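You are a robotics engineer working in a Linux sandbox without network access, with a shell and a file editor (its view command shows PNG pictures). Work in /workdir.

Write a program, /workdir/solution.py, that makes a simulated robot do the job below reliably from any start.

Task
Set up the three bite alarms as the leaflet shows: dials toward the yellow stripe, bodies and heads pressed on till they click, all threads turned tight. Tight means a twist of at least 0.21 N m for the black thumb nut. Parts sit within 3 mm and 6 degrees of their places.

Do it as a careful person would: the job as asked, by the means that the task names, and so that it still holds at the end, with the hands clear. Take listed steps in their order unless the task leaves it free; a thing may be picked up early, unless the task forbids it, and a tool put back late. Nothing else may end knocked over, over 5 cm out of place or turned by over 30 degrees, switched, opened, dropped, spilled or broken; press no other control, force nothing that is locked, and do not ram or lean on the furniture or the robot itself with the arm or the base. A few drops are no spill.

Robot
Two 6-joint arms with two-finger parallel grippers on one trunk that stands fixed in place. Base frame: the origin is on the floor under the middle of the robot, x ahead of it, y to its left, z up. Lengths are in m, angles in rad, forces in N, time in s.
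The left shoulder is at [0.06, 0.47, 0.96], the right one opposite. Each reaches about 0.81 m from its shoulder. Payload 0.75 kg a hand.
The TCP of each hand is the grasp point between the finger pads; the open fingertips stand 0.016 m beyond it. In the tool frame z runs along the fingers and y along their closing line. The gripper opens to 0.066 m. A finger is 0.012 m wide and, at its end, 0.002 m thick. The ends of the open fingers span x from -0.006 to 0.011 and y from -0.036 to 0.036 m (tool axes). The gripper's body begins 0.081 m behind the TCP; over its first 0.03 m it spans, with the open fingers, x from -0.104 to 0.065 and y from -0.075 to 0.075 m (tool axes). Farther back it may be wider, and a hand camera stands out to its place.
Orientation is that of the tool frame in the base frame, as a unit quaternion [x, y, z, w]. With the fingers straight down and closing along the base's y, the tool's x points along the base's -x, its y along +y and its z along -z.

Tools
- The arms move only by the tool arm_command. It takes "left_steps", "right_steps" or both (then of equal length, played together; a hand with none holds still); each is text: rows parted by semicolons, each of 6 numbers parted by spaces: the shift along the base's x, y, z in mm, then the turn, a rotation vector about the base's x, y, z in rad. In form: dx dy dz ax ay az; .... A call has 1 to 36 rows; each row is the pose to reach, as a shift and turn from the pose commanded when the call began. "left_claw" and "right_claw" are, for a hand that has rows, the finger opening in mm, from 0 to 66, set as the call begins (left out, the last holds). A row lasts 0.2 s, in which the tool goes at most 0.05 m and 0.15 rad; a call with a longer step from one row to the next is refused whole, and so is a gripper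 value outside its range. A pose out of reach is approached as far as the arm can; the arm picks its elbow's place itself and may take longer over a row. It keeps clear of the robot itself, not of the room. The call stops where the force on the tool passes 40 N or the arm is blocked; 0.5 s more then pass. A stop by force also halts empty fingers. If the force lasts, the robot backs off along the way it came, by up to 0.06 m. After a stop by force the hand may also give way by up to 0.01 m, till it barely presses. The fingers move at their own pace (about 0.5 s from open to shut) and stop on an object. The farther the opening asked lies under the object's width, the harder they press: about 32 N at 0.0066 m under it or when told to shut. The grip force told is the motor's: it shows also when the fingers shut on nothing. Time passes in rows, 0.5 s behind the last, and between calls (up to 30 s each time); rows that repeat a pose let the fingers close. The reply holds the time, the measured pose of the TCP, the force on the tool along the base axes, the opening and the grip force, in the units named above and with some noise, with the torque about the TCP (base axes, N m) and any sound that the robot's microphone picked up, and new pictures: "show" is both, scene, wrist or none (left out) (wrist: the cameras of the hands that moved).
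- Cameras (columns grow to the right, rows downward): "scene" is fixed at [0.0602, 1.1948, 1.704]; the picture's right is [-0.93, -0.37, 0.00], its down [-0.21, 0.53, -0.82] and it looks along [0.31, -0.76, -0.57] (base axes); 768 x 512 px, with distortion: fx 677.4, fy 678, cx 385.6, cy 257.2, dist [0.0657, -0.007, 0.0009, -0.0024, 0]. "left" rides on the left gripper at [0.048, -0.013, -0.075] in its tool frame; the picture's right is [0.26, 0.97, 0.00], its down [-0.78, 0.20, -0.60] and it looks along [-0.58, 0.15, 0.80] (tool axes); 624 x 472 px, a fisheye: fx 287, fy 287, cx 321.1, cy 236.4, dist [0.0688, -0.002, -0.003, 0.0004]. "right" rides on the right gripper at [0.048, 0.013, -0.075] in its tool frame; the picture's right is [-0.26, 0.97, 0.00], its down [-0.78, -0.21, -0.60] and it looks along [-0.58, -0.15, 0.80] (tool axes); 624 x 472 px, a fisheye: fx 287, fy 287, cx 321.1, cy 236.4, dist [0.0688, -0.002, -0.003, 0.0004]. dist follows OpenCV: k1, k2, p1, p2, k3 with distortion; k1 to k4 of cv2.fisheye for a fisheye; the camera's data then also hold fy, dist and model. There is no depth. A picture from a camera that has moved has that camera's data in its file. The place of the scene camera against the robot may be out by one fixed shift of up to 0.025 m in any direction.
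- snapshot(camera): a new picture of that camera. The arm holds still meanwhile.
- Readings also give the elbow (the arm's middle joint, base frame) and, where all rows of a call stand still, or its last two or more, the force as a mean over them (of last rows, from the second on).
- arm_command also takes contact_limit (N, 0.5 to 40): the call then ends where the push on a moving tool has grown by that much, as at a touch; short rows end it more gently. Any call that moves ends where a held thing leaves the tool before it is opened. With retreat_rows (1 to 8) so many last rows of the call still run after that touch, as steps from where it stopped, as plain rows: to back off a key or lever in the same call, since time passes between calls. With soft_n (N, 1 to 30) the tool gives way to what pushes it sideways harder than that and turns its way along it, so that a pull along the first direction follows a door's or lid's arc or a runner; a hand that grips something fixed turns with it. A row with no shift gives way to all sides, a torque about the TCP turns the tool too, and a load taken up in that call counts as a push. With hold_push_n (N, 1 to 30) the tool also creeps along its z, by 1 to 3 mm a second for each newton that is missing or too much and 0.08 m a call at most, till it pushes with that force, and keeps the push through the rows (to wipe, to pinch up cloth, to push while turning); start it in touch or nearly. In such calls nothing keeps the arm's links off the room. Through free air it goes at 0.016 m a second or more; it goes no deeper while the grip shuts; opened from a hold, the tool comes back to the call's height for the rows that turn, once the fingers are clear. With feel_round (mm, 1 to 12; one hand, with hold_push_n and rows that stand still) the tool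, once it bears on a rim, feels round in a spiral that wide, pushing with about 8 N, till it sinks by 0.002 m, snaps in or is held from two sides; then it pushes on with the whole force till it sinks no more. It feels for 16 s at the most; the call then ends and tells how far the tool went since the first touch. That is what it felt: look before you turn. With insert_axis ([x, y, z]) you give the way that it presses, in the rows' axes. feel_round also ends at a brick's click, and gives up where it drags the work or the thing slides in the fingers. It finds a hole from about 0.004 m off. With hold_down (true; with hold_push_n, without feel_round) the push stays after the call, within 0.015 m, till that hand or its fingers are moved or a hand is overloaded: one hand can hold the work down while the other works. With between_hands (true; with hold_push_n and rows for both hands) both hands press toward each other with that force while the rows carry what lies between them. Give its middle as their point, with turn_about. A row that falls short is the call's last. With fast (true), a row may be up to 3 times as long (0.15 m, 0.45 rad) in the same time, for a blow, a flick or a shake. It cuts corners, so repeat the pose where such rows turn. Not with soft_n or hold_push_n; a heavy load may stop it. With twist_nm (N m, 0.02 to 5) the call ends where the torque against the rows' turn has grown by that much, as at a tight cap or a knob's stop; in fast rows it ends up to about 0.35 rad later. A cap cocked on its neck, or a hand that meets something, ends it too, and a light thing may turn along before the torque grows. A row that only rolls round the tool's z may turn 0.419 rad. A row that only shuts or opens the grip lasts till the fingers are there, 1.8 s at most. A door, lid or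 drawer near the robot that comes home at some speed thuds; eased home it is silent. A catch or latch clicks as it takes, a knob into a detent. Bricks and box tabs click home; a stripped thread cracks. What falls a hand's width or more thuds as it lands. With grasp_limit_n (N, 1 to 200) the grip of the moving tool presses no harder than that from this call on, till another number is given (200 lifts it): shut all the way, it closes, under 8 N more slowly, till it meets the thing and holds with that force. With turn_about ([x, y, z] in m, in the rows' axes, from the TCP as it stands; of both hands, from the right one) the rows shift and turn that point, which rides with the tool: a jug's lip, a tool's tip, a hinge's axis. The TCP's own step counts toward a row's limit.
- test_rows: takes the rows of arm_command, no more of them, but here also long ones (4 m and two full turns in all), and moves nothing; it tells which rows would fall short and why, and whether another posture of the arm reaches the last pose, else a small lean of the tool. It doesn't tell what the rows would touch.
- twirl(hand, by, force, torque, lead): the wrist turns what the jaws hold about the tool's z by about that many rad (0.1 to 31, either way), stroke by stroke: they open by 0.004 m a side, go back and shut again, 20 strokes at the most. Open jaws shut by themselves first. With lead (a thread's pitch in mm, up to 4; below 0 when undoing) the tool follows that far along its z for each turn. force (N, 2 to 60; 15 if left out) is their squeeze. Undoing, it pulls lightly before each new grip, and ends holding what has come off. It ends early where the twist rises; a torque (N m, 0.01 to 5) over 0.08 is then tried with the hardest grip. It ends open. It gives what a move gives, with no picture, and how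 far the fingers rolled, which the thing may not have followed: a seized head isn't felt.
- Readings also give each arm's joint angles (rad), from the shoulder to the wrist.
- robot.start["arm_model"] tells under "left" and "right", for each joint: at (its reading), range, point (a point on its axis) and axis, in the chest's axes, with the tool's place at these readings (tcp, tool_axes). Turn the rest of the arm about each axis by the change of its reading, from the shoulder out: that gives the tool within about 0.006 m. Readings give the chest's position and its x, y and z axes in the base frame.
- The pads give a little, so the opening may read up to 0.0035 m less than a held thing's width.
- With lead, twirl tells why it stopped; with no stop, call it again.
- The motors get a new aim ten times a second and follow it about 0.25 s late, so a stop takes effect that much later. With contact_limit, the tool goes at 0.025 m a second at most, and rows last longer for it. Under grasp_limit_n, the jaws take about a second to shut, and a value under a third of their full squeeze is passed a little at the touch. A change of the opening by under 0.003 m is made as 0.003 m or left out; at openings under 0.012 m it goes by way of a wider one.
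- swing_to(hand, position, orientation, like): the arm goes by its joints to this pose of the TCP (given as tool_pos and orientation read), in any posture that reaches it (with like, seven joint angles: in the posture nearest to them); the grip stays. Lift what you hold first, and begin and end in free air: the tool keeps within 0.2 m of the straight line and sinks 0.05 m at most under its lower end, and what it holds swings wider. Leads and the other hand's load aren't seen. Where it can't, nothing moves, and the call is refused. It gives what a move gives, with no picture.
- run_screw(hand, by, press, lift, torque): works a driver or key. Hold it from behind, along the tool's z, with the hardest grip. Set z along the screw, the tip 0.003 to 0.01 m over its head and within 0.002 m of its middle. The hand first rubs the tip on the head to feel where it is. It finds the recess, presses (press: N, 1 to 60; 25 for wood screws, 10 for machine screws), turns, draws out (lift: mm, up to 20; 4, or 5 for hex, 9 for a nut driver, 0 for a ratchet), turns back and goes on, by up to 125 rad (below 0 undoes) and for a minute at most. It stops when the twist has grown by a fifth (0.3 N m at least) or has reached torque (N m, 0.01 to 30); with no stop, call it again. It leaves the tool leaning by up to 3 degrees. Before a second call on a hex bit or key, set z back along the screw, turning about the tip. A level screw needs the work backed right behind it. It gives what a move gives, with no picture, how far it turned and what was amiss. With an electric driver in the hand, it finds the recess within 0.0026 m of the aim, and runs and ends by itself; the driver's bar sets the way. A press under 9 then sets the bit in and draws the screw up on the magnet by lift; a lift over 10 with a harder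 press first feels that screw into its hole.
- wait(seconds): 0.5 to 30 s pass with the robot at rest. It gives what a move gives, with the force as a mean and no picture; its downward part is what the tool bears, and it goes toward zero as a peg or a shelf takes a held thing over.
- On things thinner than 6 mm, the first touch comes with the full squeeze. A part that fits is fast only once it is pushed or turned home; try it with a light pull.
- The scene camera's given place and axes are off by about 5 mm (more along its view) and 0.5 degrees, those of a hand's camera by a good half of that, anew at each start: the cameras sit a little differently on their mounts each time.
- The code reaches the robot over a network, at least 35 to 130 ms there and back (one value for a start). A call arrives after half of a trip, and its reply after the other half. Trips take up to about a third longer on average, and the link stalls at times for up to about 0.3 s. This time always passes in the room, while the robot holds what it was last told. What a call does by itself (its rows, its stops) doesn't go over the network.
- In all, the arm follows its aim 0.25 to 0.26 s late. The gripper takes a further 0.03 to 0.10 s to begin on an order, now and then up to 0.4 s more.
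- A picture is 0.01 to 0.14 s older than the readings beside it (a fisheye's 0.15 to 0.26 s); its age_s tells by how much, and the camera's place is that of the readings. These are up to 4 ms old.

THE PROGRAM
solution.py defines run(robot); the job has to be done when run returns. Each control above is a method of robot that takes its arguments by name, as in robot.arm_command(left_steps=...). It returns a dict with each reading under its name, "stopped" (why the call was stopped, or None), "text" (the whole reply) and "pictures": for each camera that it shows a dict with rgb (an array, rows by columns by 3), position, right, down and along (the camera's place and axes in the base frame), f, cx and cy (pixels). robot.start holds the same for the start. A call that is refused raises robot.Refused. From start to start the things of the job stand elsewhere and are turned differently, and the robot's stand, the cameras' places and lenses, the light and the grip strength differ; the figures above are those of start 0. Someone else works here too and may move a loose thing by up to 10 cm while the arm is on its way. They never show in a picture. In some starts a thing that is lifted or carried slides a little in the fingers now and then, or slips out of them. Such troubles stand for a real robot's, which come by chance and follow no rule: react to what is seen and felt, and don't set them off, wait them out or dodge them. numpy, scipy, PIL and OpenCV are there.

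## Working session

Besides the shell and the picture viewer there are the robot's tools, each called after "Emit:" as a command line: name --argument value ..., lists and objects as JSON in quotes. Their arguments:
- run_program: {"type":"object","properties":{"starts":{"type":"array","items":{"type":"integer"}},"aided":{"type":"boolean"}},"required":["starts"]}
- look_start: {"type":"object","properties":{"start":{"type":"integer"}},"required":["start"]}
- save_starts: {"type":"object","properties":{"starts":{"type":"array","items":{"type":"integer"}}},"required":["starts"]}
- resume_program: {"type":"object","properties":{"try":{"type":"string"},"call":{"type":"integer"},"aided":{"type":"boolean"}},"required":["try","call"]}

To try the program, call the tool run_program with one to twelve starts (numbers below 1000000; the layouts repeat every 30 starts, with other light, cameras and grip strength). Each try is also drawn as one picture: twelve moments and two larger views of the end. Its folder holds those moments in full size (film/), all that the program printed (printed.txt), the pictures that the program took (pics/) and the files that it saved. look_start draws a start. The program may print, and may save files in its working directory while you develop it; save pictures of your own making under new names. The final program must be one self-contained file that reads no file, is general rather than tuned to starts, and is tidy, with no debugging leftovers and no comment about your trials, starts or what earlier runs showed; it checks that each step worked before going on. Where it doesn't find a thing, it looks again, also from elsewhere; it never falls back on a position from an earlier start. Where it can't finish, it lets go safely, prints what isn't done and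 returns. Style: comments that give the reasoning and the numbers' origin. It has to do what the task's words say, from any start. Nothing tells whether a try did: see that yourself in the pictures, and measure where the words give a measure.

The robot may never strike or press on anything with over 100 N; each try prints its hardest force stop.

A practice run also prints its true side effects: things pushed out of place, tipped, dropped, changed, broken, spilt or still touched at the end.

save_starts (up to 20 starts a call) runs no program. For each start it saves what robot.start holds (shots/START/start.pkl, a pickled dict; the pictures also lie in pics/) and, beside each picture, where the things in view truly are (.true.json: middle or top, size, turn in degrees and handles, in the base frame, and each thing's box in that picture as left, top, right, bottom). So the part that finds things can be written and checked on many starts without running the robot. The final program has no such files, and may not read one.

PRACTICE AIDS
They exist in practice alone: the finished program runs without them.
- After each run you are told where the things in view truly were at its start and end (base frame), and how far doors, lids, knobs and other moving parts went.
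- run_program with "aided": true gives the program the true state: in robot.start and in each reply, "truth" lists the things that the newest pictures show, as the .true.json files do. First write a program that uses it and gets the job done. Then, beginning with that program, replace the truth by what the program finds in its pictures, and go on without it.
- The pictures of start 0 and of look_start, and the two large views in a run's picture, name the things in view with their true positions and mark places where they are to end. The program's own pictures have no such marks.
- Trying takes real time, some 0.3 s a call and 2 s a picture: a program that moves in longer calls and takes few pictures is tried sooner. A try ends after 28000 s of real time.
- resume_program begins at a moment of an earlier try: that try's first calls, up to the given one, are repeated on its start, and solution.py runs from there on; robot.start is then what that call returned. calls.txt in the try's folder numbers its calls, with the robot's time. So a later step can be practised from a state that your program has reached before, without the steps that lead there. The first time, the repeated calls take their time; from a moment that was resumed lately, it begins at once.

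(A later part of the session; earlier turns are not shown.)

```bash
cd /workdir; cat src/a_base.py src/b_shape.py src/c_things.py src/d_vision.py
```

```text
import itertools

import cv2
import numpy as np
from scipy.spatial import ConvexHull
from scipy.spatial.transform import Rotation

MM = 1e-3
DEG = np.pi / 180
EX, EY, EZ = np.eye(3)


# ---------------------------------------------------------------------------
# Poses
# ---------------------------------------------------------------------------

def turn(vector):
    """Rotation matrix of a rotation vector."""
    return cv2.Rodrigues(np.asarray(vector, float))[0]


def turn_of(matrix):
    """Rotation vector of a rotation matrix."""
    return Rotation.from_matrix(matrix).as_rotvec()


def unit(v):
    return v / (np.linalg.norm(v, axis=-1, keepdims=True) + 1e-12)


def wrap(angle, period=2 * np.pi):
    return (angle + period / 2) % period - period / 2


class Pose:
    """A place p and axes R.  `a @ b` chains poses or carries points."""

    def __init__(self, p=(0, 0, 0), R=np.eye(3)):
        self.p, self.R = np.array(p, float), R

    def __matmul__(self, other):
        if isinstance(other, Pose):
            return Pose(self.p + self.R @ other.p, self.R @ other.R)
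        return np.asarray(other) @ self.R.T + self.p

    def __sub__(self, other):
        """Shift and turn (6 numbers) that lead from `other` to this pose."""
        return np.r_[self.p - other.p, turn_of(self.R @ other.R.T)]

    def __add__(self, step):
        """This pose after a shift (3 numbers) or a shift and turn (6)."""
        step = np.asarray(step, float)
        R = turn(step[3:]) @ self.R if len(step) == 6 else self.R
        return Pose(self.p + step[:3], R)

    @property
    def inv(self):
        return Pose(-self.p @ self.R, self.R.T)

    @property
    def yaw(self):
        return np.arctan2(self.R[1, 0] - self.R[0, 1], self.R[0, 0] + self.R[1, 1])

    @property
    def lean(self):
        return np.arccos(np.clip(self.R[2, 2], -1, 1))


def upright(x, y, z, yaw=0.0):
    return Pose((x, y, z), turn(yaw * EZ))


def spread(shift_mm, turn_deg):
    """Covariance of a pose from its standard deviations."""
    return np.diag(np.r_[np.broadcast_to(shift_mm, 3) * MM,
                         np.broadcast_to(turn_deg, 3) * DEG] ** 2)


# ---------------------------------------------------------------------------
# Shapes: the edges that a camera can see and the solids that hide them
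# ---------------------------------------------------------------------------

PAINTS = ('any', 'metal', 'black', 'red', 'green', 'blue', 'yellow', 'orange')


def cuboid(x, y, z):
    return np.array(list(itertools.product(x, y, z)), float)


def both(half):
    return -half, half


def disc(radius, heights, centre=(0, 0), sides=24):
    a = np.arange(sides) * 2 * np.pi / sides
    return np.array([(centre[0] + radius * np.cos(t), centre[1] + radius * np.sin(t), z)
                     for z in heights for t in a])


class Shape:
    """A rigid thing, built in mm about the middle of its foot.

    Each edge is kept as sample points with the two faces that meet there:
    their normals, their paints, and a direction that leads into the first.
    """

    def __init__(self, spacing=2.0):
        self.spacing = spacing
        self.samples, self.solids, self.corners = [], [], []

    def edge(self, a, b, normals, into, paints, outline_only=False, weight=1.0):
        a, b = np.array(a, float), np.array(b, float)
        length = np.linalg.norm(b - a)
        count = max(1, round(length / self.spacing))
        for s in (np.arange(count) + 0.5) / count:
            self.samples.append(np.r_[
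                (a + s * (b - a)) * MM, (b - a) / count * MM, normals[0], normals[1], into,
                PAINTS.index(paints[0]), PAINTS.index(paints[1]), outline_only, weight])

    def solid(self, corners, paint=None, keep=lambda middle: True, weight=1.0, swell=-0.3):
        """A convex solid; with a paint, also those of its edges that `keep` accepts."""
        hull = ConvexHull(corners)
        planes = np.unique(hull.equations.round(5), axis=0)
        self.solids.append(np.c_[planes[:, :3], (planes[:, 3] - swell) * MM])
        self.corners.append(corners[hull.vertices] * MM)
        if paint is None:
            return
        for i, facet in enumerate(hull.simplices):
            for k, j in enumerate(hull.neighbors[i]):
                n1, n2 = hull.equations[i, :3], hull.equations[j, :3]
                a, b = corners[np.delete(facet, k)]
                if j > i and n1 @ n2 < 0.9999 and keep((a + b) / 2):
                    into = unit(n1 * (n1 @ n2) - n2)
                    # A bend under 25 degrees is part of a round face.
                    self.edge(a, b, (n1, n2), into, (paint, paint), n1 @ n2 > 0.9, weight)

    def patch(self, corners, normal, paint, ground, sides=None, weight=1.0):
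        """The border of a flat patch of one paint on a face of another."""
        corners = np.array(corners, float)
        for i in sides or range(len(corners)):
            a, b = corners[i], corners[(i + 1) % len(corners)]
            into = unit(np.cross(normal, b - a))
            into *= np.sign(into @ (corners.mean(0) - a))
            self.edge(a, b, (normal, normal), into, (paint, ground), weight=weight)

    def done(self):
        table = np.array(self.samples).reshape(-1, 19)
        self.points, self.along, self.first, self.second, self.into = np.split(table[:, :15], 5, 1)
        self.paints = table[:, 15:17].astype(int)
        self.outline_only, self.weight = table[:, 17] > 0, table[:, 18]
        return self

    def hides(self, eye, points):
        """Which of the points lie behind a solid (all in the shape's frame)."""
        hidden = np.zeros(len(points), bool)
        for planes in self.solids:
            start = planes[:, :3] @ eye + planes[:, 3]
            slope = (points - eye) @ planes[:, :3].T + 1e-12
            cross = -start / slope
            enter = np.where(slope < 0, cross, 0).max(1)
            leave = np.where(slope > 0, cross, 1).min(1)
            hidden |= enter < leave
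        return hidden


def level(x, y, z):
    """Corners of a level rectangle, in order."""
    return [(x[0], y[0], z), (x[1], y[0], z), (x[1], y[1], z), (x[0], y[1], z)]


def facing(x, y, z):
    """Corners of an upright rectangle across y, in order: foot, side, top, side."""
    return [(x, y[0], z[0]), (x, y[1], z[0]), (x, y[1], z[1]), (x, y[0], z[1])]


def finger_shape(gap):
    """Both fingers in the tool frame: their outline against the room, and what they hide."""
    shape = Shape()
    for side in (-1, 1):
        def placed(*corners):
            return np.array([(x, side * (gap / 2 / MM + y), z) for x, y, z in corners])

        front, back, heel, outer, knuckle = placed(
            (8.3, 0, 16.5), (-1.8, 0, 16.5), (-27.2, 7, -55), (8.3, 1.5, 16.5), (19.8, 27.4, -42))
        inside = (front + back + heel + knuckle) / 4
        for a, b, part, weight in ((front, back, (0.15, 0.85), 3), (back, heel, (0.04, 0.9), 1),
                                   (outer, knuckle, (0.05, 0.6), 1)):
            normal = unit(np.array([48, 0, -75]) - a)
            shape.edge(a + part[0] * (b - a), a + part[1] * (b - a), (normal, -normal),
                       unit(inside - (a + b) / 2), ('black', 'black'), weight=weight)
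    return shape.done()


def finger_solids(gap):
    shape = Shape()
    for side in (-1, 1):
        for corners in FINGER:
            shape.solid(np.array([(x, side * (gap / 2 / MM + y), z) for x, y, z in corners]), swell=0.6)
    return shape.done()


FINGER = (
    ((8.3, 0, 16.5), (-1.8, 0, 16.5), (8.3, 1.5, 16.5), (-1.8, 1.5, 16.5), (-28.5, 7.3, -58),
     (18, 6, -40), (19.8, 27.4, -42), (-20, 28, -58)),
    ((21, 6.3, -42), (25, 7, -48), (23, 7.6, -56), (18, 8, -62), (-28.5, 7.3, -58), (-20, 28, -58),
     (21, 31, -42), (25, 31, -48), (23, 31, -56), (18, 31, -62)),
    tuple(map(tuple, cuboid((-23, 18.5), (7.8, 31), (-85, -58)))))


def plate_shape():
    shape = Shape(4.0)
    shape.solid(cuboid(both(49.7), both(123.5), (0, 8)), 'metal',
                lambda m: m[2] < 0.1 or (m[0] > 49 and m[2] > 7.9), weight=0.4)
    shape.patch(level((-45.7, -30.9), both(95.2), 8), EZ, 'yellow', 'metal')
    shape.spacing = 2.5
    for y in both(70):
        shape.solid(cuboid(both(13.8), (y - 13.8, y + 13.8), (8, 39.6)), 'metal')
        shape.patch(level(both(8.2), (y - 8.2, y + 8.2), 39.6), EZ, 'black', 'metal', weight=0.4)
    return shape.done()


def bar_shape():
    shape = Shape(3.0)
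    shape.solid(cuboid(both(13), both(174.5), (0, 13.8)), 'metal', weight=0.5)
    for colour, y in (('red', 140), ('green', 0), ('blue', -140)):
        for side in (-1, 1):
            shape.patch(level(both(10), (y + side * 13, y + side * 29.1), 13.8), EZ, colour, 'metal')
            shape.patch(facing(side * 13, (y - 30, y + 30), (1.5, 12.1)), side * EX, colour, 'metal')
        shape.solid(cuboid(both(5.25), (y - 5.25, y + 5.25), (13.8, 27)), 'metal', weight=0.4)
    for y in both(70):
        shape.patch(disc(4.9, [13.8], (0, y), 10), EZ, 'black', 'metal')
    return shape.done()
# ---------------------------------------------------------------------------
# Seeing: fit the edges of known shapes to a picture
# ---------------------------------------------------------------------------

WOOD = np.array([180., 142., 97.])   # pictures are balanced so that the table reads this


def ramp(value, low, high):
    return np.clip((value - low) / (high - low), 0, 1)


def likeness(rgb):
    """How much each balanced colour looks like each of PAINTS (0 to 1, last axis)."""
    r, g, b = np.moveaxis(rgb + 4, -1, 0)
    top = np.maximum(np.maximum(r, g), b)
    grey = np.minimum(np.minimum(r, g), b) / top
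    red = ramp(g / r, 0.62, 0.45) * ramp(b / g, 0.5, 0.7)
    green = ramp(g / r, 1.0, 1.25) * ramp(g / b, 1.1, 1.4)
    blue = ramp(b / r, 1.1, 1.4) * ramp(b / g, 1.0, 1.15)
    yellow = ramp(b / g, 0.58, 0.42) * ramp(g / r, 0.68, 0.78) * ramp(g / r, 1.2, 1.05)
    orange = ramp(b / g, 0.56, 0.40) * ramp(g / r, 0.42, 0.52) * ramp(g / r, 0.95, 0.85)
    black = ramp(top, 105, 65) * ramp(grey, 0.42, 0.6)
    metal = 1 - np.max([red, green, blue, yellow], 0)
    return np.stack([np.ones_like(r), metal, black, red, green, blue, yellow, orange], -1)


class Picture:
    """A hand camera's picture and its fisheye lens (cv2.fisheye's model)."""

    def __init__(self, data, balance):
        self.rgb = cv2.GaussianBlur(data['rgb'].astype(np.float32), (0, 0), 0.6) * balance
        self.focal = np.array([data['f'], data['fy']])
        self.centre = np.array([data['cx'], data['cy']])
        self.bend = np.r_[np.array(data['dist'])[::-1], 1.0]

    def project(self, points):
        across = np.hypot(points[:, 0], points[:, 1]) + 1e-12
        angle = np.arctan2(across, points[:, 2])
        scale = angle * np.polyval(self.bend, angle ** 2) / across
        return points[:, :2] * scale[:, None] * self.focal + self.centre

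    def rays(self, pixels):
        flat = (pixels - self.centre) / self.focal
        angle = radius = np.linalg.norm(flat, axis=1)
        for _ in range(8):
            angle = radius / np.polyval(self.bend, angle ** 2)
        return np.c_[unit(flat) * np.sin(angle)[:, None], np.cos(angle)]

    def shows(self, pixels, margin=4):
        """Inside the frame and inside the lens's circle (1.13 focal lengths wide)."""
        size = np.array(self.rgb.shape[1::-1])
        return (((pixels > margin) & (pixels < size - 1 - margin)).all(-1)
                & (np.linalg.norm((pixels - self.centre) / self.focal, axis=-1) < 1.12))

    def at(self, pixels):
        grid = pixels.astype(np.float32)
        return cv2.remap(self.rgb, grid[..., 0], grid[..., 1], cv2.INTER_LINEAR,
                         borderMode=cv2.BORDER_REPLICATE)


class Item:
    """A shape expected in a picture.

    Its pose is in the room's frame, or in the camera's if it rides with the
    hand.  With a covariance the pose is fitted, else it is taken as it is.
    After the fit, `seen` tells how many edge samples should show and `match`
    which part of them does.
    """

    def __init__(self, shape, pose, cov=None, rides=False, measured=True):
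        self.shape, self.pose, self.cov = shape, pose, cov
        self.rides, self.measured = rides, measured
        self.seen = self.match = 0.0

    def in_camera(self, eye):
        return self.pose if self.rides else eye.inv @ self.pose


class Edges:
    """The samples of one item that should show, and the picture's edges near them."""

    def __init__(self, picture, item, eye, items, reach):
        shape, pose = item.shape, item.in_camera(eye)
        view = unit(pose.inv.p - shape.points)
        first, second = (view * shape.first).sum(1), (view * shape.second).sum(1)
        keep = (np.maximum(first, second) > 0.08) & ~shape.outline_only
        keep |= shape.outline_only & (first * second < 0)
        keep &= picture.shows(picture.project(pose @ shape.points))
        for other in items:
            into_other = other.in_camera(eye).inv
            keep[keep] = ~other.shape.hides(into_other.p, (into_other @ pose) @ shape.points[keep])
        self.count = keep.sum()
        if not self.count:
            return
        first, second = first[keep], second[keep]
        self.points = pose @ shape.points[keep]
        self.pixels = picture.project(self.points)
        self.slope = np.stack([picture.project(self.points + 1e-5 * e) - self.pixels
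                               for e in np.eye(3)], -1) / 1e-5
        along = np.einsum('nij,nj->ni', self.slope, shape.along[keep] @ pose.R.T)
        # Samples closer than 3 px in the picture tell the same thing twice.
        self.weight = shape.weight[keep] * np.minimum(1, np.linalg.norm(along, axis=1) / 3)
        along = unit(along)
        self.normal = along[:, ::-1] * [1, -1]
        into = np.einsum('nij,nj->ni', self.slope, shape.into[keep] @ pose.R.T)
        self.normal *= np.where((self.normal * into).sum(1) > 0, -1, 1)[:, None]
        # The normal now leads from the first face to the second, or to what lies beyond.
        paints = shape.paints[keep]
        inner = np.where(first > 0, paints[:, 0], paints[:, 1])
        outline = np.minimum(first, second) <= 0
        self.search(picture, along, inner, paints[:, 1], outline, reach)

    def search(self, picture, along, inner, outer, outline, reach):
        """Score every half pixel across each sample as the place of its edge."""
        steps = np.arange(-reach - 2, reach + 2.1, 0.5)
        line = self.pixels[:, None] + steps[:, None] * self.normal[:, None]
        colours = np.mean([picture.at(line + side * along[:, None]) for side in (-1.2, 0, 1.2)], 0)
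        change = np.linalg.norm(colours[:, 2:] - colours[:, :-2], axis=-1)
        like = likeness(colours)
        rows = np.arange(self.count)
        before, after = like[rows, :-8, inner], like[rows, 8:, outer]
        fits = before * np.where(outline[:, None], 1 - 0.7 * like[rows, 8:, inner] * (inner > 1)[:, None],
                                 after)
        left, mid, right = change[:, 2:-4], change[:, 3:-3], change[:, 4:-2]
        contrast = mid / (colours[:, 4:-4].mean(-1) + 30)
        # Wood grain and sensor noise stay under a contrast of about 0.05 a pixel.
        self.score = contrast ** 2 / (contrast ** 2 + 0.07 ** 2) * (0.05 + 0.95 * fits)
        self.peak = self.score * ((mid >= left) & (mid > right))
        self.steps = steps[4:-4]
        self.offsets = self.steps + 0.5 * np.clip(
            (left - right) / (2 * np.minimum(left - 2 * mid + right, -1e-6)), -1, 1)

    def best_shift(self, reach):
        """The shift of the whole item in the picture that most edges agree with."""
        span = np.arange(-reach, reach + 0.1)
        shifts = np.stack(np.meshgrid(span, span), -1).reshape(-1, 2)
        shifts = shifts[np.linalg.norm(shifts, axis=1) <= reach]
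        broad = cv2.GaussianBlur(cv2.dilate(self.peak.astype(np.float32), np.ones((1, 3))), (9, 1), 2)
        cells = np.rint((self.normal @ shifts.T - self.steps[0]) * 2).astype(int)
        votes = self.weight @ np.take_along_axis(broad, cells, 1)
        return shifts[np.argmax(votes * (1 - 0.2 * (shifts ** 2).sum(1) / reach ** 2))]

    def nearest(self, expected, width):
        """Offset and trust of the likeliest edge about `width` px from the expected offset."""
        worth = self.peak * np.exp(-0.5 * ((self.offsets - expected[:, None]) / width) ** 2)
        pick = np.arange(self.count), worth.argmax(1)
        return self.offsets[pick], worth[pick]

    def jacobian(self, frame, origin):
        """Offsets' change with a shift and turn about `origin`, given in `frame`'s axes."""
        pull = np.einsum('ni,nij->nj', self.normal, self.slope)
        return np.c_[pull @ frame, np.cross(self.points - origin, pull) @ frame]


def fit(picture, items, eye=Pose(), eye_cov=None, reach=12):
    """Fit the items' poses, and the camera's if it has a covariance, to the picture.

    The first pass looks `reach` px around, the later ones ever more narrowly.
    Returns the camera's pose and covariance; the items are changed in place.
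    """
    camera = Item(None, eye, eye_cov)
    free = [item for item in [camera] + items if item.cov is not None]
    slots = {item: slice(6 * i, 6 * i + 6) for i, item in enumerate(free)}
    priors = [item.pose for item in free]
    prior = np.zeros((6 * len(free),) * 2)
    for item in free:
        prior[slots[item], slots[item]] = np.linalg.inv(item.cov)
    for span, widths in ((reach, (3, 3, 2.5, 2)), (5, (2.5, 2, 1.5)), (4, (1.5, 1.2, 1, 1))):
        found = []
        for item in items:
            edges = Edges(picture, item, camera.pose, items, span) if item.measured else None
            item.seen = item.match = 0.0
            if edges and edges.count:
                J = np.zeros((edges.count, len(prior)))
                frame = np.eye(3) if item.rides else camera.pose.R.T
                if item in slots:
                    J[:, slots[item]] = edges.jacobian(frame, item.in_camera(camera.pose).p)
                if camera in slots and not item.rides:
                    J[:, slots[camera]] = -edges.jacobian(frame, 0)
                shift = edges.best_shift(span) if span > 5 else np.zeros(2)
                found.append([item, edges, J, edges.normal @ shift])
        drift = np.ravel([item.pose - pose for item, pose in zip(free, priors)])
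        for width in widths:
            information, pull = prior.copy(), -prior @ drift
            for item, edges, J, expected in found:
                offsets, worth = edges.nearest(expected, width)
                # One sample counts as good to 1 px: errors along an edge go together.
                weight = worth * edges.weight
                information += J.T @ (J * weight[:, None])
                pull += J.T @ (weight * offsets)
                item.seen = edges.weight.sum()
                item.match = weight.sum() / item.seen
            step = np.linalg.solve(information, pull)
            for entry in found:
                entry[3] = entry[2] @ step
        for item in free:
            item.pose = item.pose + step[slots[item]]
    cov = np.linalg.inv(information)
    for item in free:
        item.cov = cov[slots[item], slots[item]]
    return camera.pose, camera.cov
```

```bash
cd /workdir; cat dev/ld.py dev/viz.py dev/data.py dev/fitparts.py dev/kin0.py dev/exlib.py dev/ex4.py dev/mont.py dev/zoom.py
```

```text
import glob as _g
for _f in sorted(_g.glob('/workdir/src/[a-y]_*.py')): exec(compile(open(_f).read(),_f,'exec'))
exec(compile(open('/workdir/dev/viz.py').read(),'viz','exec'))
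import pickle, json, os
from scipy.optimize import least_squares
np.set_printoptions(suppress=True,linewidth=200,precision=2)
def start(n): return pickle.load(open(f'/workdir/shots/{n}/start.pkl','rb'))
def save(path,rgb): cv2.imwrite(path,np.ascontiguousarray(np.clip(rgb,0,255).astype(np.uint8)[...,::-1]))
def campose(p):
    U,_,V=np.linalg.svd(np.array([p['right'],p['down'],p['along']],float).T); return Pose(p['position'],U@V)
def toolpose(r,h): return Pose(r[h+'_tool_pos'],Rotation.from_quat(r[h+'_orientation']).as_matrix())
def wb(p):
    a=p['rgb'].astype(float); r,g,b=a[...,0],a[...,1],a[...,2]
    m=(r>g)&(g>b)&((r-b)/(r+1)>0.25)&(r>70)
    return (WOOD/np.median(a[m],0)).astype(np.float32)
def mm(v): return np.r_[v[:3]*1000,np.degrees(v[3:])].round(2)
def draw(pic,items,eye,s=2,crop=None,size=None,gamma=0.8):
    E=[(it,Edges(pic,it,eye,items,4)) for it in items if it.measured]
    if crop=='auto' or isinstance(crop,int):
        px=np.vstack([e.pixels for k,(it,e) in enumerate(E) if e.count and (crop=='auto' or k==crop)]+[np.zeros((0,2))])
        if len(px)==0: px=np.array([[0,0],[600,470.]])
        c=(px.min(0)+px.max(0))/2; hw=max(np.ptp(px,axis=0).max()/2+14,30); x0,y0=c-hw; W=H=size or 400; s=W/(2*hw)
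    elif crop: x0,y0,x1,y1=crop; W,H=int((x1-x0)*s),int((y1-y0)*s)
    else: x0=y0=0; W,H=int(624*s),int(472*s)
    a=cv2.warpAffine(255*np.clip(pic.rgb/255,0,1)**gamma,np.array([[s,0,-x0*s],[0,s,-y0*s]],float),(W,H),flags=cv2.INTER_CUBIC)
    a=np.clip(a,0,255).astype(np.uint8)
    for it,e in E:
        if not e.count: continue
        o,w=e.nearest(np.zeros(e.count),1.0)
        for p,ww in zip(e.pixels,w):
            cv2.circle(a,tuple(((p-[x0,y0])*s*16).astype(int).tolist()),16,(0,255,255) if ww>0.35 else (255,0,255),-1,cv2.LINE_AA,4)
    return np.ascontiguousarray(a[::-1,::-1])
def label(a,t):
    cv2.putText(a,t,(3,13),0,0.42,(0,0,0),3);cv2.putText(a,t,(3,13),0,0.42,(255,255,255),1);return a
def sheet(ims,cols,path='/tmp/a.png'):
    ims=list(ims)
    while len(ims)%cols: ims.append(np.zeros_like(ims[0]))
    save(path,np.vstack([np.hstack(ims[i:i+cols]) for i in range(0,len(ims),cols)]))
def bundle(views,make,x0,sig,iters=6,width=1.5):
    """views: dict(pic, pose (thing in camera), others(items riding), cov); make(x,view)->Shape. Fits dims and poses."""
    x=np.array(x0,float);sig=np.broadcast_to(sig,len(x))
    for it in range(iters):
        H=np.diag(1/sig**2.);g=-(x-x0)/sig**2
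        cache={}
        for v in views:
            key=v.get('key')
            if key not in cache: cache[key]=[make(x,v)]+[make(x+1e-3*e,v) for e in np.eye(len(x))]
            S=cache[key]
            item=Item(S[0],v['pose'],v['cov'].copy(),True); items=[item]+v.get('others',[])
            fit(v['pic'],items,reach=v.get('reach',12) if it==0 else 5); v['pose']=item.pose; v['item']=item; v['items']=items
            e=Edges(v['pic'],item,Pose(),items,4)
            if not e.count or item.match<v.get('min',0.25): continue
            loc=item.pose.inv@e.points
            from scipy.spatial import cKDTree
            idx=cKDTree(S[0].points).query(loc)[1]
            pull=np.einsum('ni,nij->nj',e.normal,e.slope)@item.pose.R
            Jx=np.array([((s.points[cKDTree(s.points).query(loc)[1]]-S[0].points[idx])*pull).sum(1)/1e-3 for s in S[1:]]).T
            Jx[np.abs(Jx)>40]=0
            Jp=e.jacobian(np.eye(3),item.pose.p); o,w=e.nearest(np.zeros(e.count),width); w=w*e.weight
            A=Jp.T@(Jp*w[:,None])+np.linalg.inv(v['cov']);B=Jp.T@(Jx*w[:,None])
            H+=Jx.T@(Jx*w[:,None])-B.T@np.linalg.solve(A,B); g+=Jx.T@(w*o)-B.T@np.linalg.solve(A,Jp.T@(w*o))
        x=x+np.linalg.solve(H,g)
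    return x,np.sqrt(np.diag(np.linalg.inv(H)))
def calib(p,r,h):
    pic=Picture(p,wb(p));nom=campose(p).inv@toolpose(r,h);best=None;S=finger_shape(r[h+'_finger_gap'])
    for d in(-8,-4,0,4,8):
        it=Item(S,nom+[0,0,d*MM],spread(3,.3),True);fit(pic,[it],reach=18)
        if best is None or it.match>best.match: best=it
    return best.pose.inv
def loadviews(runs,st=0):
    s=start(st);M={h:calib(s['pictures'][h],s,h) for h in('left','right')};B={h:wb(s['pictures'][h]) for h in M};V=[]
    for run in runs:
        for k,l in enumerate(pickle.load(open(f'/workdir/runs/{run}/log.pkl','rb'))):
            r=l['r']
            for h,p in r.get('pictures',{}).items():
                if h=='scene' or (l['tag']=='claw' and h=='right'): continue
                V.append(dict(pic=Picture(p,B[h]),h=h,eye=toolpose(r,h)@M[h],mount=M[h],tool=toolpose(r,h),q=np.delete(r[h+'_joint angles'],2),r=r,name=f'{run[:3]}.{k}',
                  others=[Item(finger_solids(r[h+'_finger_gap']),M[h].inv,None,True,False)]))
    return V
def acquire(v,S,pose,sig=(8,3),reach=30,others=True):
    best=None
    for rz in(-3,0,3):
      for dz in (-8,0,8):
        it=Item(S,pose); e=v['eye']+np.r_[v['eye'].R[:,2]*dz*MM,v['eye'].R[:,2]*rz*DEG]
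        eye,_=fit(v['pic'],[it]+v['others'],e,spread(*sig),reach)
        if best is None or it.match*it.seen**.5>best[0].match*best[0].seen**.5: best=it,eye
    return best
exec(open('/workdir/dev/ld.py').read());exec(open('/workdir/dev/data.py').read())
import sys
V=loadviews(['003_start0','004_start0'])
def bar(x,v=None):
    hl,hw,th,peg,pw,hole,hr,p0,p1,py,sz0,sz1,sl=x
    S=Shape(3.)
    S.solid(cuboid(both(hw),both(hl),(0,th)),'metal',weight=.7)
    for c,y in(('red',peg),('green',0),('blue',-peg)):
        for s in(-1,1):
            S.patch(level(both(py),(y+s*p0,y+s*p1),th),EZ,c,'metal')
            S.patch(facing(s*hw,(y-sl,y+sl),(sz0,sz1)),s*EX,c,'metal')
        S.solid(cuboid(both(pw),(y-pw,y+pw),(th,27)),'metal',weight=.5)
    for s in(-1,1): S.patch(disc(hr,[th],(0,s*hole),10),EZ,'black','metal')
    return S.done()
def body(x,v):
    c=v['key'];hx,hy,h,cx,cy,top,ix,iy,fy,f0,f1=x
    S=Shape(2.)
    S.solid(cuboid(both(hx),both(hy),(0,h)),c)
    S.solid(cuboid(both(cx),both(cy),(h,top)),'black',lambda m:m[2]>top-.1,weight=.5)
    S.patch(level(both(cx),both(cy),h),EZ,'black',c,weight=.5)
    S.patch(level(both(ix),both(iy),top),EZ,'any','black',weight=.3)
    S.patch(facing(-hx,both(fy),(f0,f1)),-EX,'black',c)
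    return S.done()
def head(x,v):
    c=v['key'];hx,hy,h,ex0,ex1,y0,y1,y2,y3,top=x
    S=Shape(2.)
    S.solid(cuboid(both(hx),both(hy),(0,h)),c)
    for s in(-1,1):
        S.solid(np.r_[cuboid(both(ex0),(s*y0,s*y1),[h]),cuboid(both(ex1),(s*y2,s*y3),[top])],c,lambda m:m[2]>h+.1)
    S.solid(cuboid(both(6),both(7),(h,h+13)))
    return S.done()
def bat(x,v):
    hx,hy,h,band,foot=x
    S=Shape(2.)
    S.solid(cuboid(both(hx),both(hy),(band,h)),'orange',lambda m:m[2]>band+.1)
    S.solid(cuboid(both(hx),both(hy),(foot,band)),'black',lambda m:foot+.1<m[2]<band-.1)
    for s in(-1,1):
        S.patch(facing(s*hx,both(hy),(foot,band)),s*EX,'black','orange',sides=(0,2))
        for z,d in((band,-1),(foot,1)): S.edge((-hx,s*hy,z),(hx,s*hy,z),(s*EY,s*EY),d*EZ,('black','orange'))
    return S.done()
def nut(x,v):
    r,z0,z1,hr=x
    S=Shape(2.)
    S.solid(disc(r,(z0,z1)),'black')
    S.patch(disc(hr,[z1],sides=10),EZ,'black','black',weight=.3)
    return S.done()
def block(x,v):
    hx,hy,h,w,sh,r,top=x
    S=Shape(3.)
    S.solid(cuboid(both(hx),both(hy),(0,h)),'any',weight=.5)
    for s in(-1,1):
        S.solid(cuboid(both(w),(s*32-w,s*32+w),(h,sh)),'black')
        S.solid(disc(r,(sh,top),(0,s*32),16),'any',lambda m:m[2]>sh+1,weight=.5)
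    return S.done()
def U(x,y,yaw): return upright(x,y,.74,(yaw+90)*DEG)
T=dict(bar=(bar,[175,13,12,143,6,71,4.5,12,29,11,1,11,29],[.01,2,3,3,3,3,3,3,3,3,3,3,3],[(None,U(.456,.081,-90))]),
 body=(body,[16,22,61,12.5,18,66,9.5,14,15,10,50],[1,.01,3,3,3,2,3,3,3,8,8],[('red',U(.459,.381,-72)),('green',U(.469,.481,-116)),('blue',U(.372,.25,-97))]),
 head=(head,[16,22,30,11,8,7,21,16,22,60],[1,.01,4,3,3,3,3,3,3,1],[('red',U(.577,.453,-70)),('green',U(.541,.275,-89)),('blue',U(.531,.347,-122))]),
 bat=(bat,[8.8,13.1,45,29,2],[1,.01,3,3,2],[(0,U(.384,-.256,-110)),(0,U(.617,-.39,-111))]),
 nut=(nut,[15,4,17,4],[.01,3,1,1],[(0,U(.34,-.107,-90)),(0,U(.529,-.26,-90))]),
 block=(block,[22,55,26,8,106,4,134],[4,4,4,1,4,1,3],[(0,U(.61,-.25,-90))]))
ims=[]
for name in sys.argv[1:]:
    make,x0,sig,inst=T[name];views=[]
    for v in V:
        for key,P in inst:
            S=make(x0,dict(key=key))
            if np.linalg.norm(v['eye'].p-P.p)>(.2 if name not in('bar','block') else .3): continue
            e=Edges(v['pic'],Item(S,P),v['eye'],v['others']+[Item(S,P)],4)
            if not e.count or e.weight.sum()<25: continue
            it,eye=acquire(v,S,P,(8,2))
            if it.seen>25 and it.match>.35: views.append(dict(v,pose=eye.inv@P,cov=spread(8,2),reach=6,key=key,min=.35))
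    x,s=bundle(views,make,x0,sig,iters=5,width=3)
    x,s=bundle(views,make,x,sig,iters=3);print(name,len(views),x,s,np.round([v['item'].match for v in views],2))
    views.sort(key=lambda v:-v['item'].seen*v['item'].match)
    ims+=[label(draw(v['pic'],v['items'],Pose(),crop=0,size=400),v['name']) for v in views[:3:2]]
sheet(ims,4)
UPPER,FORE,HAND=0.3059,0.300,0.1997
SH={'left':np.array([0.06,0.47,0.96]),'right':np.array([0.06,-0.47,0.96])}
def fk(h,q):
    """q: 6 joint readings"""
    s=-1 if h=='left' else 1
    A=Rz(s*q[0]); B=A@Ry(q[1]+0.196); e=SH[h]+B[:,2]*UPPER
    C=A@Ry(q[1]+q[2]); w=e+C[:,2]*FORE
    T=C@Rz(s*q[3])@Ry(q[4])@Rz(s*q[5])
    return w+T[:,2]*HAND,T
def wrist_dist(h,p,R): return np.linalg.norm(np.array(p)-R[:,2]*HAND-SH[h])
def tool(tilt,az=0.,flip=False):
    R=Rz(np.radians(az))@Ry(-np.radians(tilt))@DOWN
    return R@Rz(np.pi) if flip else R
def ik(h,p,R,near=None):
    s=-1 if h=='left' else 1
    d=np.array(p)-R[:,2]*HAND-SH[h]; D=np.linalg.norm(d)
    if D>UPPER+FORE-1e-4: return None
    az=np.arctan2(d[1],d[0]); el=np.arctan2(np.hypot(d[0],d[1]),d[2])
    a=el-np.arccos((UPPER**2+D*D-FORE**2)/(2*UPPER*D)); b=el+np.arccos((FORE**2+D*D-UPPER**2)/(2*FORE*D))
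    M=(Rz(az)@Ry(b)).T@R
    q4=np.arccos(np.clip(M[2,2],-1,1)); r1=np.arctan2(M[1,2],M[0,2]); r2=np.arctan2(M[2,1],-M[2,0])
    w=lambda x:(x+np.pi)%(2*np.pi)-np.pi
    c=[np.array([s*az,a-0.196,b-a+0.196,s*r1,q4,s*r2]),np.array([s*az,a-0.196,b-a+0.196,s*w(r1+np.pi),-q4,s*w(r2+np.pi)])]
    return c[0] if near is None else min(c,key=lambda x:np.abs(x-near).sum())
def jac(h,q):
    p,R=fk(h,q);J=np.zeros((6,6))
    for j in range(6):
        e=np.zeros(6);e[j]=1e-6;p2,R2=fk(h,q+e)
        J[:3,j]=(p2-p)/1e-6;J[3:,j]=Rot.from_matrix(R2@R.T).as_rotvec()/1e-6
    return J
def joints(A):
    r=A.last;h=A.h
    return np.delete(r[h+'_joint angles'],2)
def jrows(A,qs,tag='',**kw):
    rows=[]
    for q in qs:
        p,R=fk(A.h,q); rows.append(np.r_[(p-A.p)*1000,Rot.from_matrix(R@A.R.T).as_rotvec()])
    r=A.r.arm_command(**{A.h+'_steps':';'.join(' '.join('%.4f'%v for v in x) for x in rows)},**kw)
    A.last=r;A.p,A.R=p,R
    if r['stopped'] or 'reach' in r['text']: print('!!',r['stopped'],r['text'][-300:])
    LOG.append(dict(h=A.h,tag=tag,p=p,R=R,r=r,qs=qs))
    return r
import numpy as np, pickle, os, time, sys
from scipy.spatial.transform import Rotation as Rot
DOWN = np.diag([-1.,1,-1])
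def Rz(a): return Rot.from_rotvec([0,0,a]).as_matrix()
def Ry(a): return Rot.from_rotvec([0,a,0]).as_matrix()
def Rx(a): return Rot.from_rotvec([a,0,0]).as_matrix()
LOG=[]
class Arm:
    def __init__(s, robot, h):
        s.r=robot; s.h=h; s.last=robot.start
        s.p=np.array(robot.start[h+'_tool_pos']); s.R=Rot.from_quat(robot.start[h+'_orientation']).as_matrix()
    def meas(s):
        return np.array(s.last[s.h+'_tool_pos']), Rot.from_quat(s.last[s.h+'_orientation']).as_matrix()
    def go(s,p,R=None,claw=None,step=0.04,hold=0,tag='',**kw):
        p=np.array(p,float); R=s.R if R is None else R
        d=p-s.p; w=Rot.from_matrix(R@s.R.T).as_rotvec()
        n=int(max(1,np.ceil(np.linalg.norm(d)/step),np.ceil(np.linalg.norm(w)/0.12)))
        rows=[np.r_[d*1000*k/n,w*k/n] for k in range(1,n+1)]
        rows+= [rows[-1]]*hold
        a={s.h+'_steps':';'.join(' '.join('%.4f'%v for v in r) for r in rows)}
        if claw is not None: a[s.h+'_claw']=claw
        r=s.r.arm_command(**a,**kw); s.last=r
        s.p=p; s.R=R
        mp,mR=s.meas()
        print(s.h,tag,'t=%.1f'%r['clock'],'cmd',np.round(p*1000,1),'err',np.round((mp-p)*1000,1),'rot',np.round(np.degrees(Rot.from_matrix(mR@R.T).as_rotvec()),2),'F',r[s.h+'_ft_force'],'gap',r[s.h+'_finger_gap'],r['stopped'])
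        LOG.append(dict(h=s.h,tag=tag,p=p,R=R,r=r))
        return r
def save(name='log.pkl'):
    pickle.dump(LOG,open(name,'wb'))
def run(robot):
    L=Arm(robot,'left'); R=Arm(robot,'right')
    def G(A,p,tilt,az,show='wrist',**k):
        T=tool(tilt,az); d=wrist_dist(A.h,p,T)
        if d>0.598: print('skip',p,tilt,az,d); return
        A.go(p,T,show=show,hold=2,**k)
    for A,s in((L,1),(R,-1)):
        y=lambda v:0.05+s*v
        G(A,[0.42,y(0.12),0.96],0,0,show='none')
        for p,t,a in [([.45,y(.1),.88],0,0),([.46,y(.05),.88],0,-30*s),([.47,y(.15),.86],0,-60*s),([.54,y(.12),.86],15,-30*s),([.53,y(.10),.86],20,20*s),
          ([.52,y(.07),.85],35,0),([.53,y(.07),.85],55,0),([.50,y(.07),.85],55,20*s),([.52,y(.07),.85],40,-50*s),([.46,y(.02),.85],50,-10*s),([.54,y(.05),.86],50,-10*s),
          ([.42,y(.1),.87],30,0),([.38,y(.05),.87],20,0),([.38,y(.15),.87],20,-40*s),([.45,y(.1),.95],10,0),([.54,y(.07),.85],45,0)]:
            G(A,p,t,a)
        if A is L:
            q0=ik('left',A.p,A.R,joints(A))
            for j in(0,1,2,4):
                st=[0.002,0.008,0.004,0,0.003][j]
                for d in [1,2,3,4,5,6,5,4,3,2,1,0,-1,-2,-3,-4,-5,-6,-3,0]:
                    q=q0.copy();q[j]+=d*st;jrows(A,[q,q],tag='j%d'%j,show='wrist' if j in(0,4) else 'none')
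        G(A,[0.40,s*.35,1.0],0,0,show='none')
    save()
import sys
from PIL import Image
# mont.py out cols scale rot files...
out,cols,scale,rot=sys.argv[1],int(sys.argv[2]),float(sys.argv[3]),int(sys.argv[4])
ims=[Image.open(f).convert('RGB') for f in sys.argv[5:]]
ims=[i.rotate(rot) if rot else i for i in ims]
ims=[i.resize((int(i.width*scale),int(i.height*scale)),Image.LANCZOS) for i in ims]
w=max(i.width for i in ims);h=max(i.height for i in ims)
W=Image.new('RGB',(w*cols,h*((len(ims)+cols-1)//cols)))
for k,i in enumerate(ims): W.paste(i,((k%cols)*w,(k//cols)*h))
W.save(out)
import numpy as np, cv2
def zoom(rgb,x0,y0,x1,y1,s,grid=20,gamma=1.0):
    a=(255*(rgb[y0:y1,x0:x1]/255.)**gamma).astype(np.uint8)
    a=cv2.resize(a,None,fx=s,fy=s,interpolation=cv2.INTER_CUBIC)
    if grid:
        for x in range(-(-x0//grid)*grid,x1,grid):
            X=int((x-x0+.5)*s)
            cv2.putText(a,str(x),(X-10,10),0,0.33,(255,255,0),1)
            for y in range(-(-y0//grid)*grid,y1,grid): cv2.circle(a,(X,int((y-y0+.5)*s)),1,(0,255,255),-1)
        for y in range(-(-y0//grid)*grid,y1,grid): cv2.putText(a,str(y),(0,int((y-y0+.5)*s)+4),0,0.33,(255,255,0),1)
    return a
```

View /workdir/start0/pics/000_scene.png

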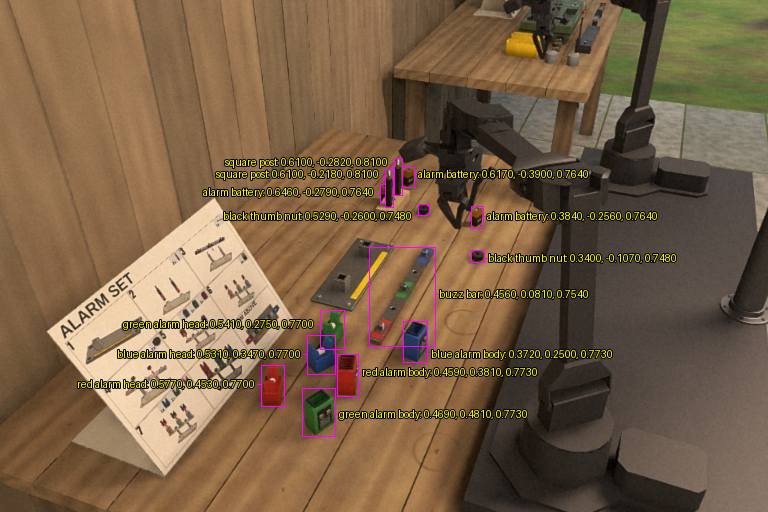

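```bash
cd /workdir; ls runs/003_start0 runs/003_start0/pics runs/004_start0/pics | head -120; ls /tmp/*.png; cat shots/0/pics/*scene*.true.json | head -60
```

```text
runs/003_start0:
calls.txt
film
film.png
log.pkl
pics
printed.txt
solution.py

runs/003_start0/pics:
000_left.json
000_left.png
000_right.json
000_right.png
000_scene.json
000_scene.png
001_left.json
001_left.png
002_left.json
002_left.png
003_left.json
003_left.png
004_left.json
004_left.png
006_left.json
006_left.png
007_left.json
007_left.png
008_left.json
008_left.png
009_left.json
009_left.png
011_left.json
011_left.png
012_left.json
012_left.png
013_left.json
013_left.png
014_left.json
014_left.png
016_left.json
016_left.png
017_left.json
017_left.png
018_left.json
018_left.png
019_left.json
019_left.png
021_right.json
021_right.png
022_right.json
022_right.png
023_right.json
023_right.png
025_right.json
025_right.png
026_right.json
026_right.png
027_right.json
027_right.png
028_right.json
028_right.png
028_scene.json
028_scene.png

runs/004_start0/pics:
000_left.json
000_left.png
000_right.json
000_right.png
000_scene.json
000_scene.png
001_left.json
001_left.png
002_left.json
002_left.png
003_left.json
003_left.png
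005_left.json
005_left.png
006_left.json
006_left.png
007_left.json
007_left.png
009_left.json
009_left.png
010_left.json
010_left.png
074_left.json
074_left.png
076_left.json
076_left.png
077_left.json
077_left.png
078_left.json
078_left.png
081_left.json
081_left.png
082_left.json
082_left.png
083_left.json
083_left.png
086_left.json
086_left.png
088_left.json
088_left.png
091_left.json
091_left.png
092_left.json
092_left.png
094_left.json
094_left.png
095_left.json
095_left.png
098_right.json
098_right.png
099_right.json
099_right.png
100_right.json
100_right.png
/tmp/a.png
/tmp/b.png
{"time_s": 0.0, "things": [{"name": "square post", "centre": [0.61, -0.218, 0.81], "size": [0.016, 0.016, 0.128], "yaw": -90.0, "tilt": 0, "foot_top_z": [0.746, 0.874], "box": [385, 169, 393, 207]}, {"name": "square post", "centre": [0.61, -0.282, 0.81], "size": [0.016, 0.016, 0.128], "yaw": -90.0, "tilt": 0, "foot_top_z": [0.746, 0.874], "box": [394, 158, 402, 195]}, {"name": "buzz bar", "centre": [0.456, 0.081, 0.754], "size": [0.35, 0.026, 0.028], "yaw": -90.0, "tilt": 0, "foot_top_z": [0.74, 0.768], "box": [369, 247, 435, 346]}, {"name": "alarm battery", "centre": [0.384, -0.256, 0.764], "size": [0.026, 0.018, 0.048], "yaw": -110.0, "tilt": 0, "foot_top_z": [0.74, 0.788], "box": [471, 206, 483, 228]}, {"name": "alarm battery", "centre": [0.646, -0.279, 0.764], "size": [0.026, 0.018, 0.048], "yaw": -81.0, "tilt": 0, "foot_top_z": [0.74, 0.788], "box": [380, 184, 385, 203]}, {"name": "alarm battery", "centre": [0.617, -0.39, 0.764], "size": [0.026, 0.018, 0.048], "yaw": -111.0, "tilt": 0, "foot_top_z": [0.74, 0.788], "box": [402, 167, 414, 187]}, {"name": "black thumb nut", "centre": [0.34, -0.107, 0.748], "size": [0.03, 0.03, 0.017], "yaw": -102.0, "tilt": 0, "foot_top_z": [0.74, 0.757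], "box": [471, 250, 484, 262]}, {"name": "black thumb nut", "centre": [0.529, -0.26, 0.748], "size": [0.03, 0.03, 0.017], "yaw": -106.0, "tilt": 0, "foot_top_z": [0.74, 0.757], "box": [418, 204, 429, 215]}, {"name": "red alarm body", "centre": [0.459, 0.381, 0.773], "size": [0.044, 0.032, 0.066], "yaw": -72.0, "tilt": 0, "foot_top_z": [0.74, 0.806], "box": [337, 354, 358, 396]}, {"name": "red alarm head", "centre": [0.577, 0.453, 0.77], "size": [0.044, 0.032, 0.06], "yaw": -70.0, "tilt": 0, "foot_top_z": [0.74, 0.8], "box": [261, 365, 284, 406]}, {"name": "green alarm body", "centre": [0.469, 0.481, 0.773], "size": [0.044, 0.032, 0.066], "yaw": -116.0, "tilt": 0, "foot_top_z": [0.74, 0.806], "box": [302, 388, 335, 436]}, {"name": "green alarm head", "centre": [0.541, 0.275, 0.77], "size": [0.044, 0.032, 0.06], "yaw": -89.0, "tilt": 0, "foot_top_z": [0.74, 0.8], "box": [320, 310, 344, 349]}, {"name": "blue alarm body", "centre": [0.372, 0.25, 0.773], "size": [0.044, 0.032, 0.066], "yaw": -97.0, "tilt": 0, "foot_top_z": [0.74, 0.806], "box": [403, 321, 427, 362]}, {"name": "blue alarm head", "centre": [0.531, 0.347, 0.77], "size": [0.044, 0.032, 0.06], "yaw": -122.0, "tilt": 0, "foot_top_z": [0.74, 0.8], "box": [307, 335, 335, 374]}]}
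```

```bash
cd /workdir; python dev/mont.py /tmp/a.png 4 0.7 180 runs/003_start0/pics/00[1-46-9]_left.png runs/003_start0/pics/01[1-4]_left.png; python dev/mont.py /tmp/b.png 4 0.7 180 runs/003_start0/pics/01[6-9]_left.png runs/003_start0/pics/02[1235678]_right.png
```

```text
(no output)
```

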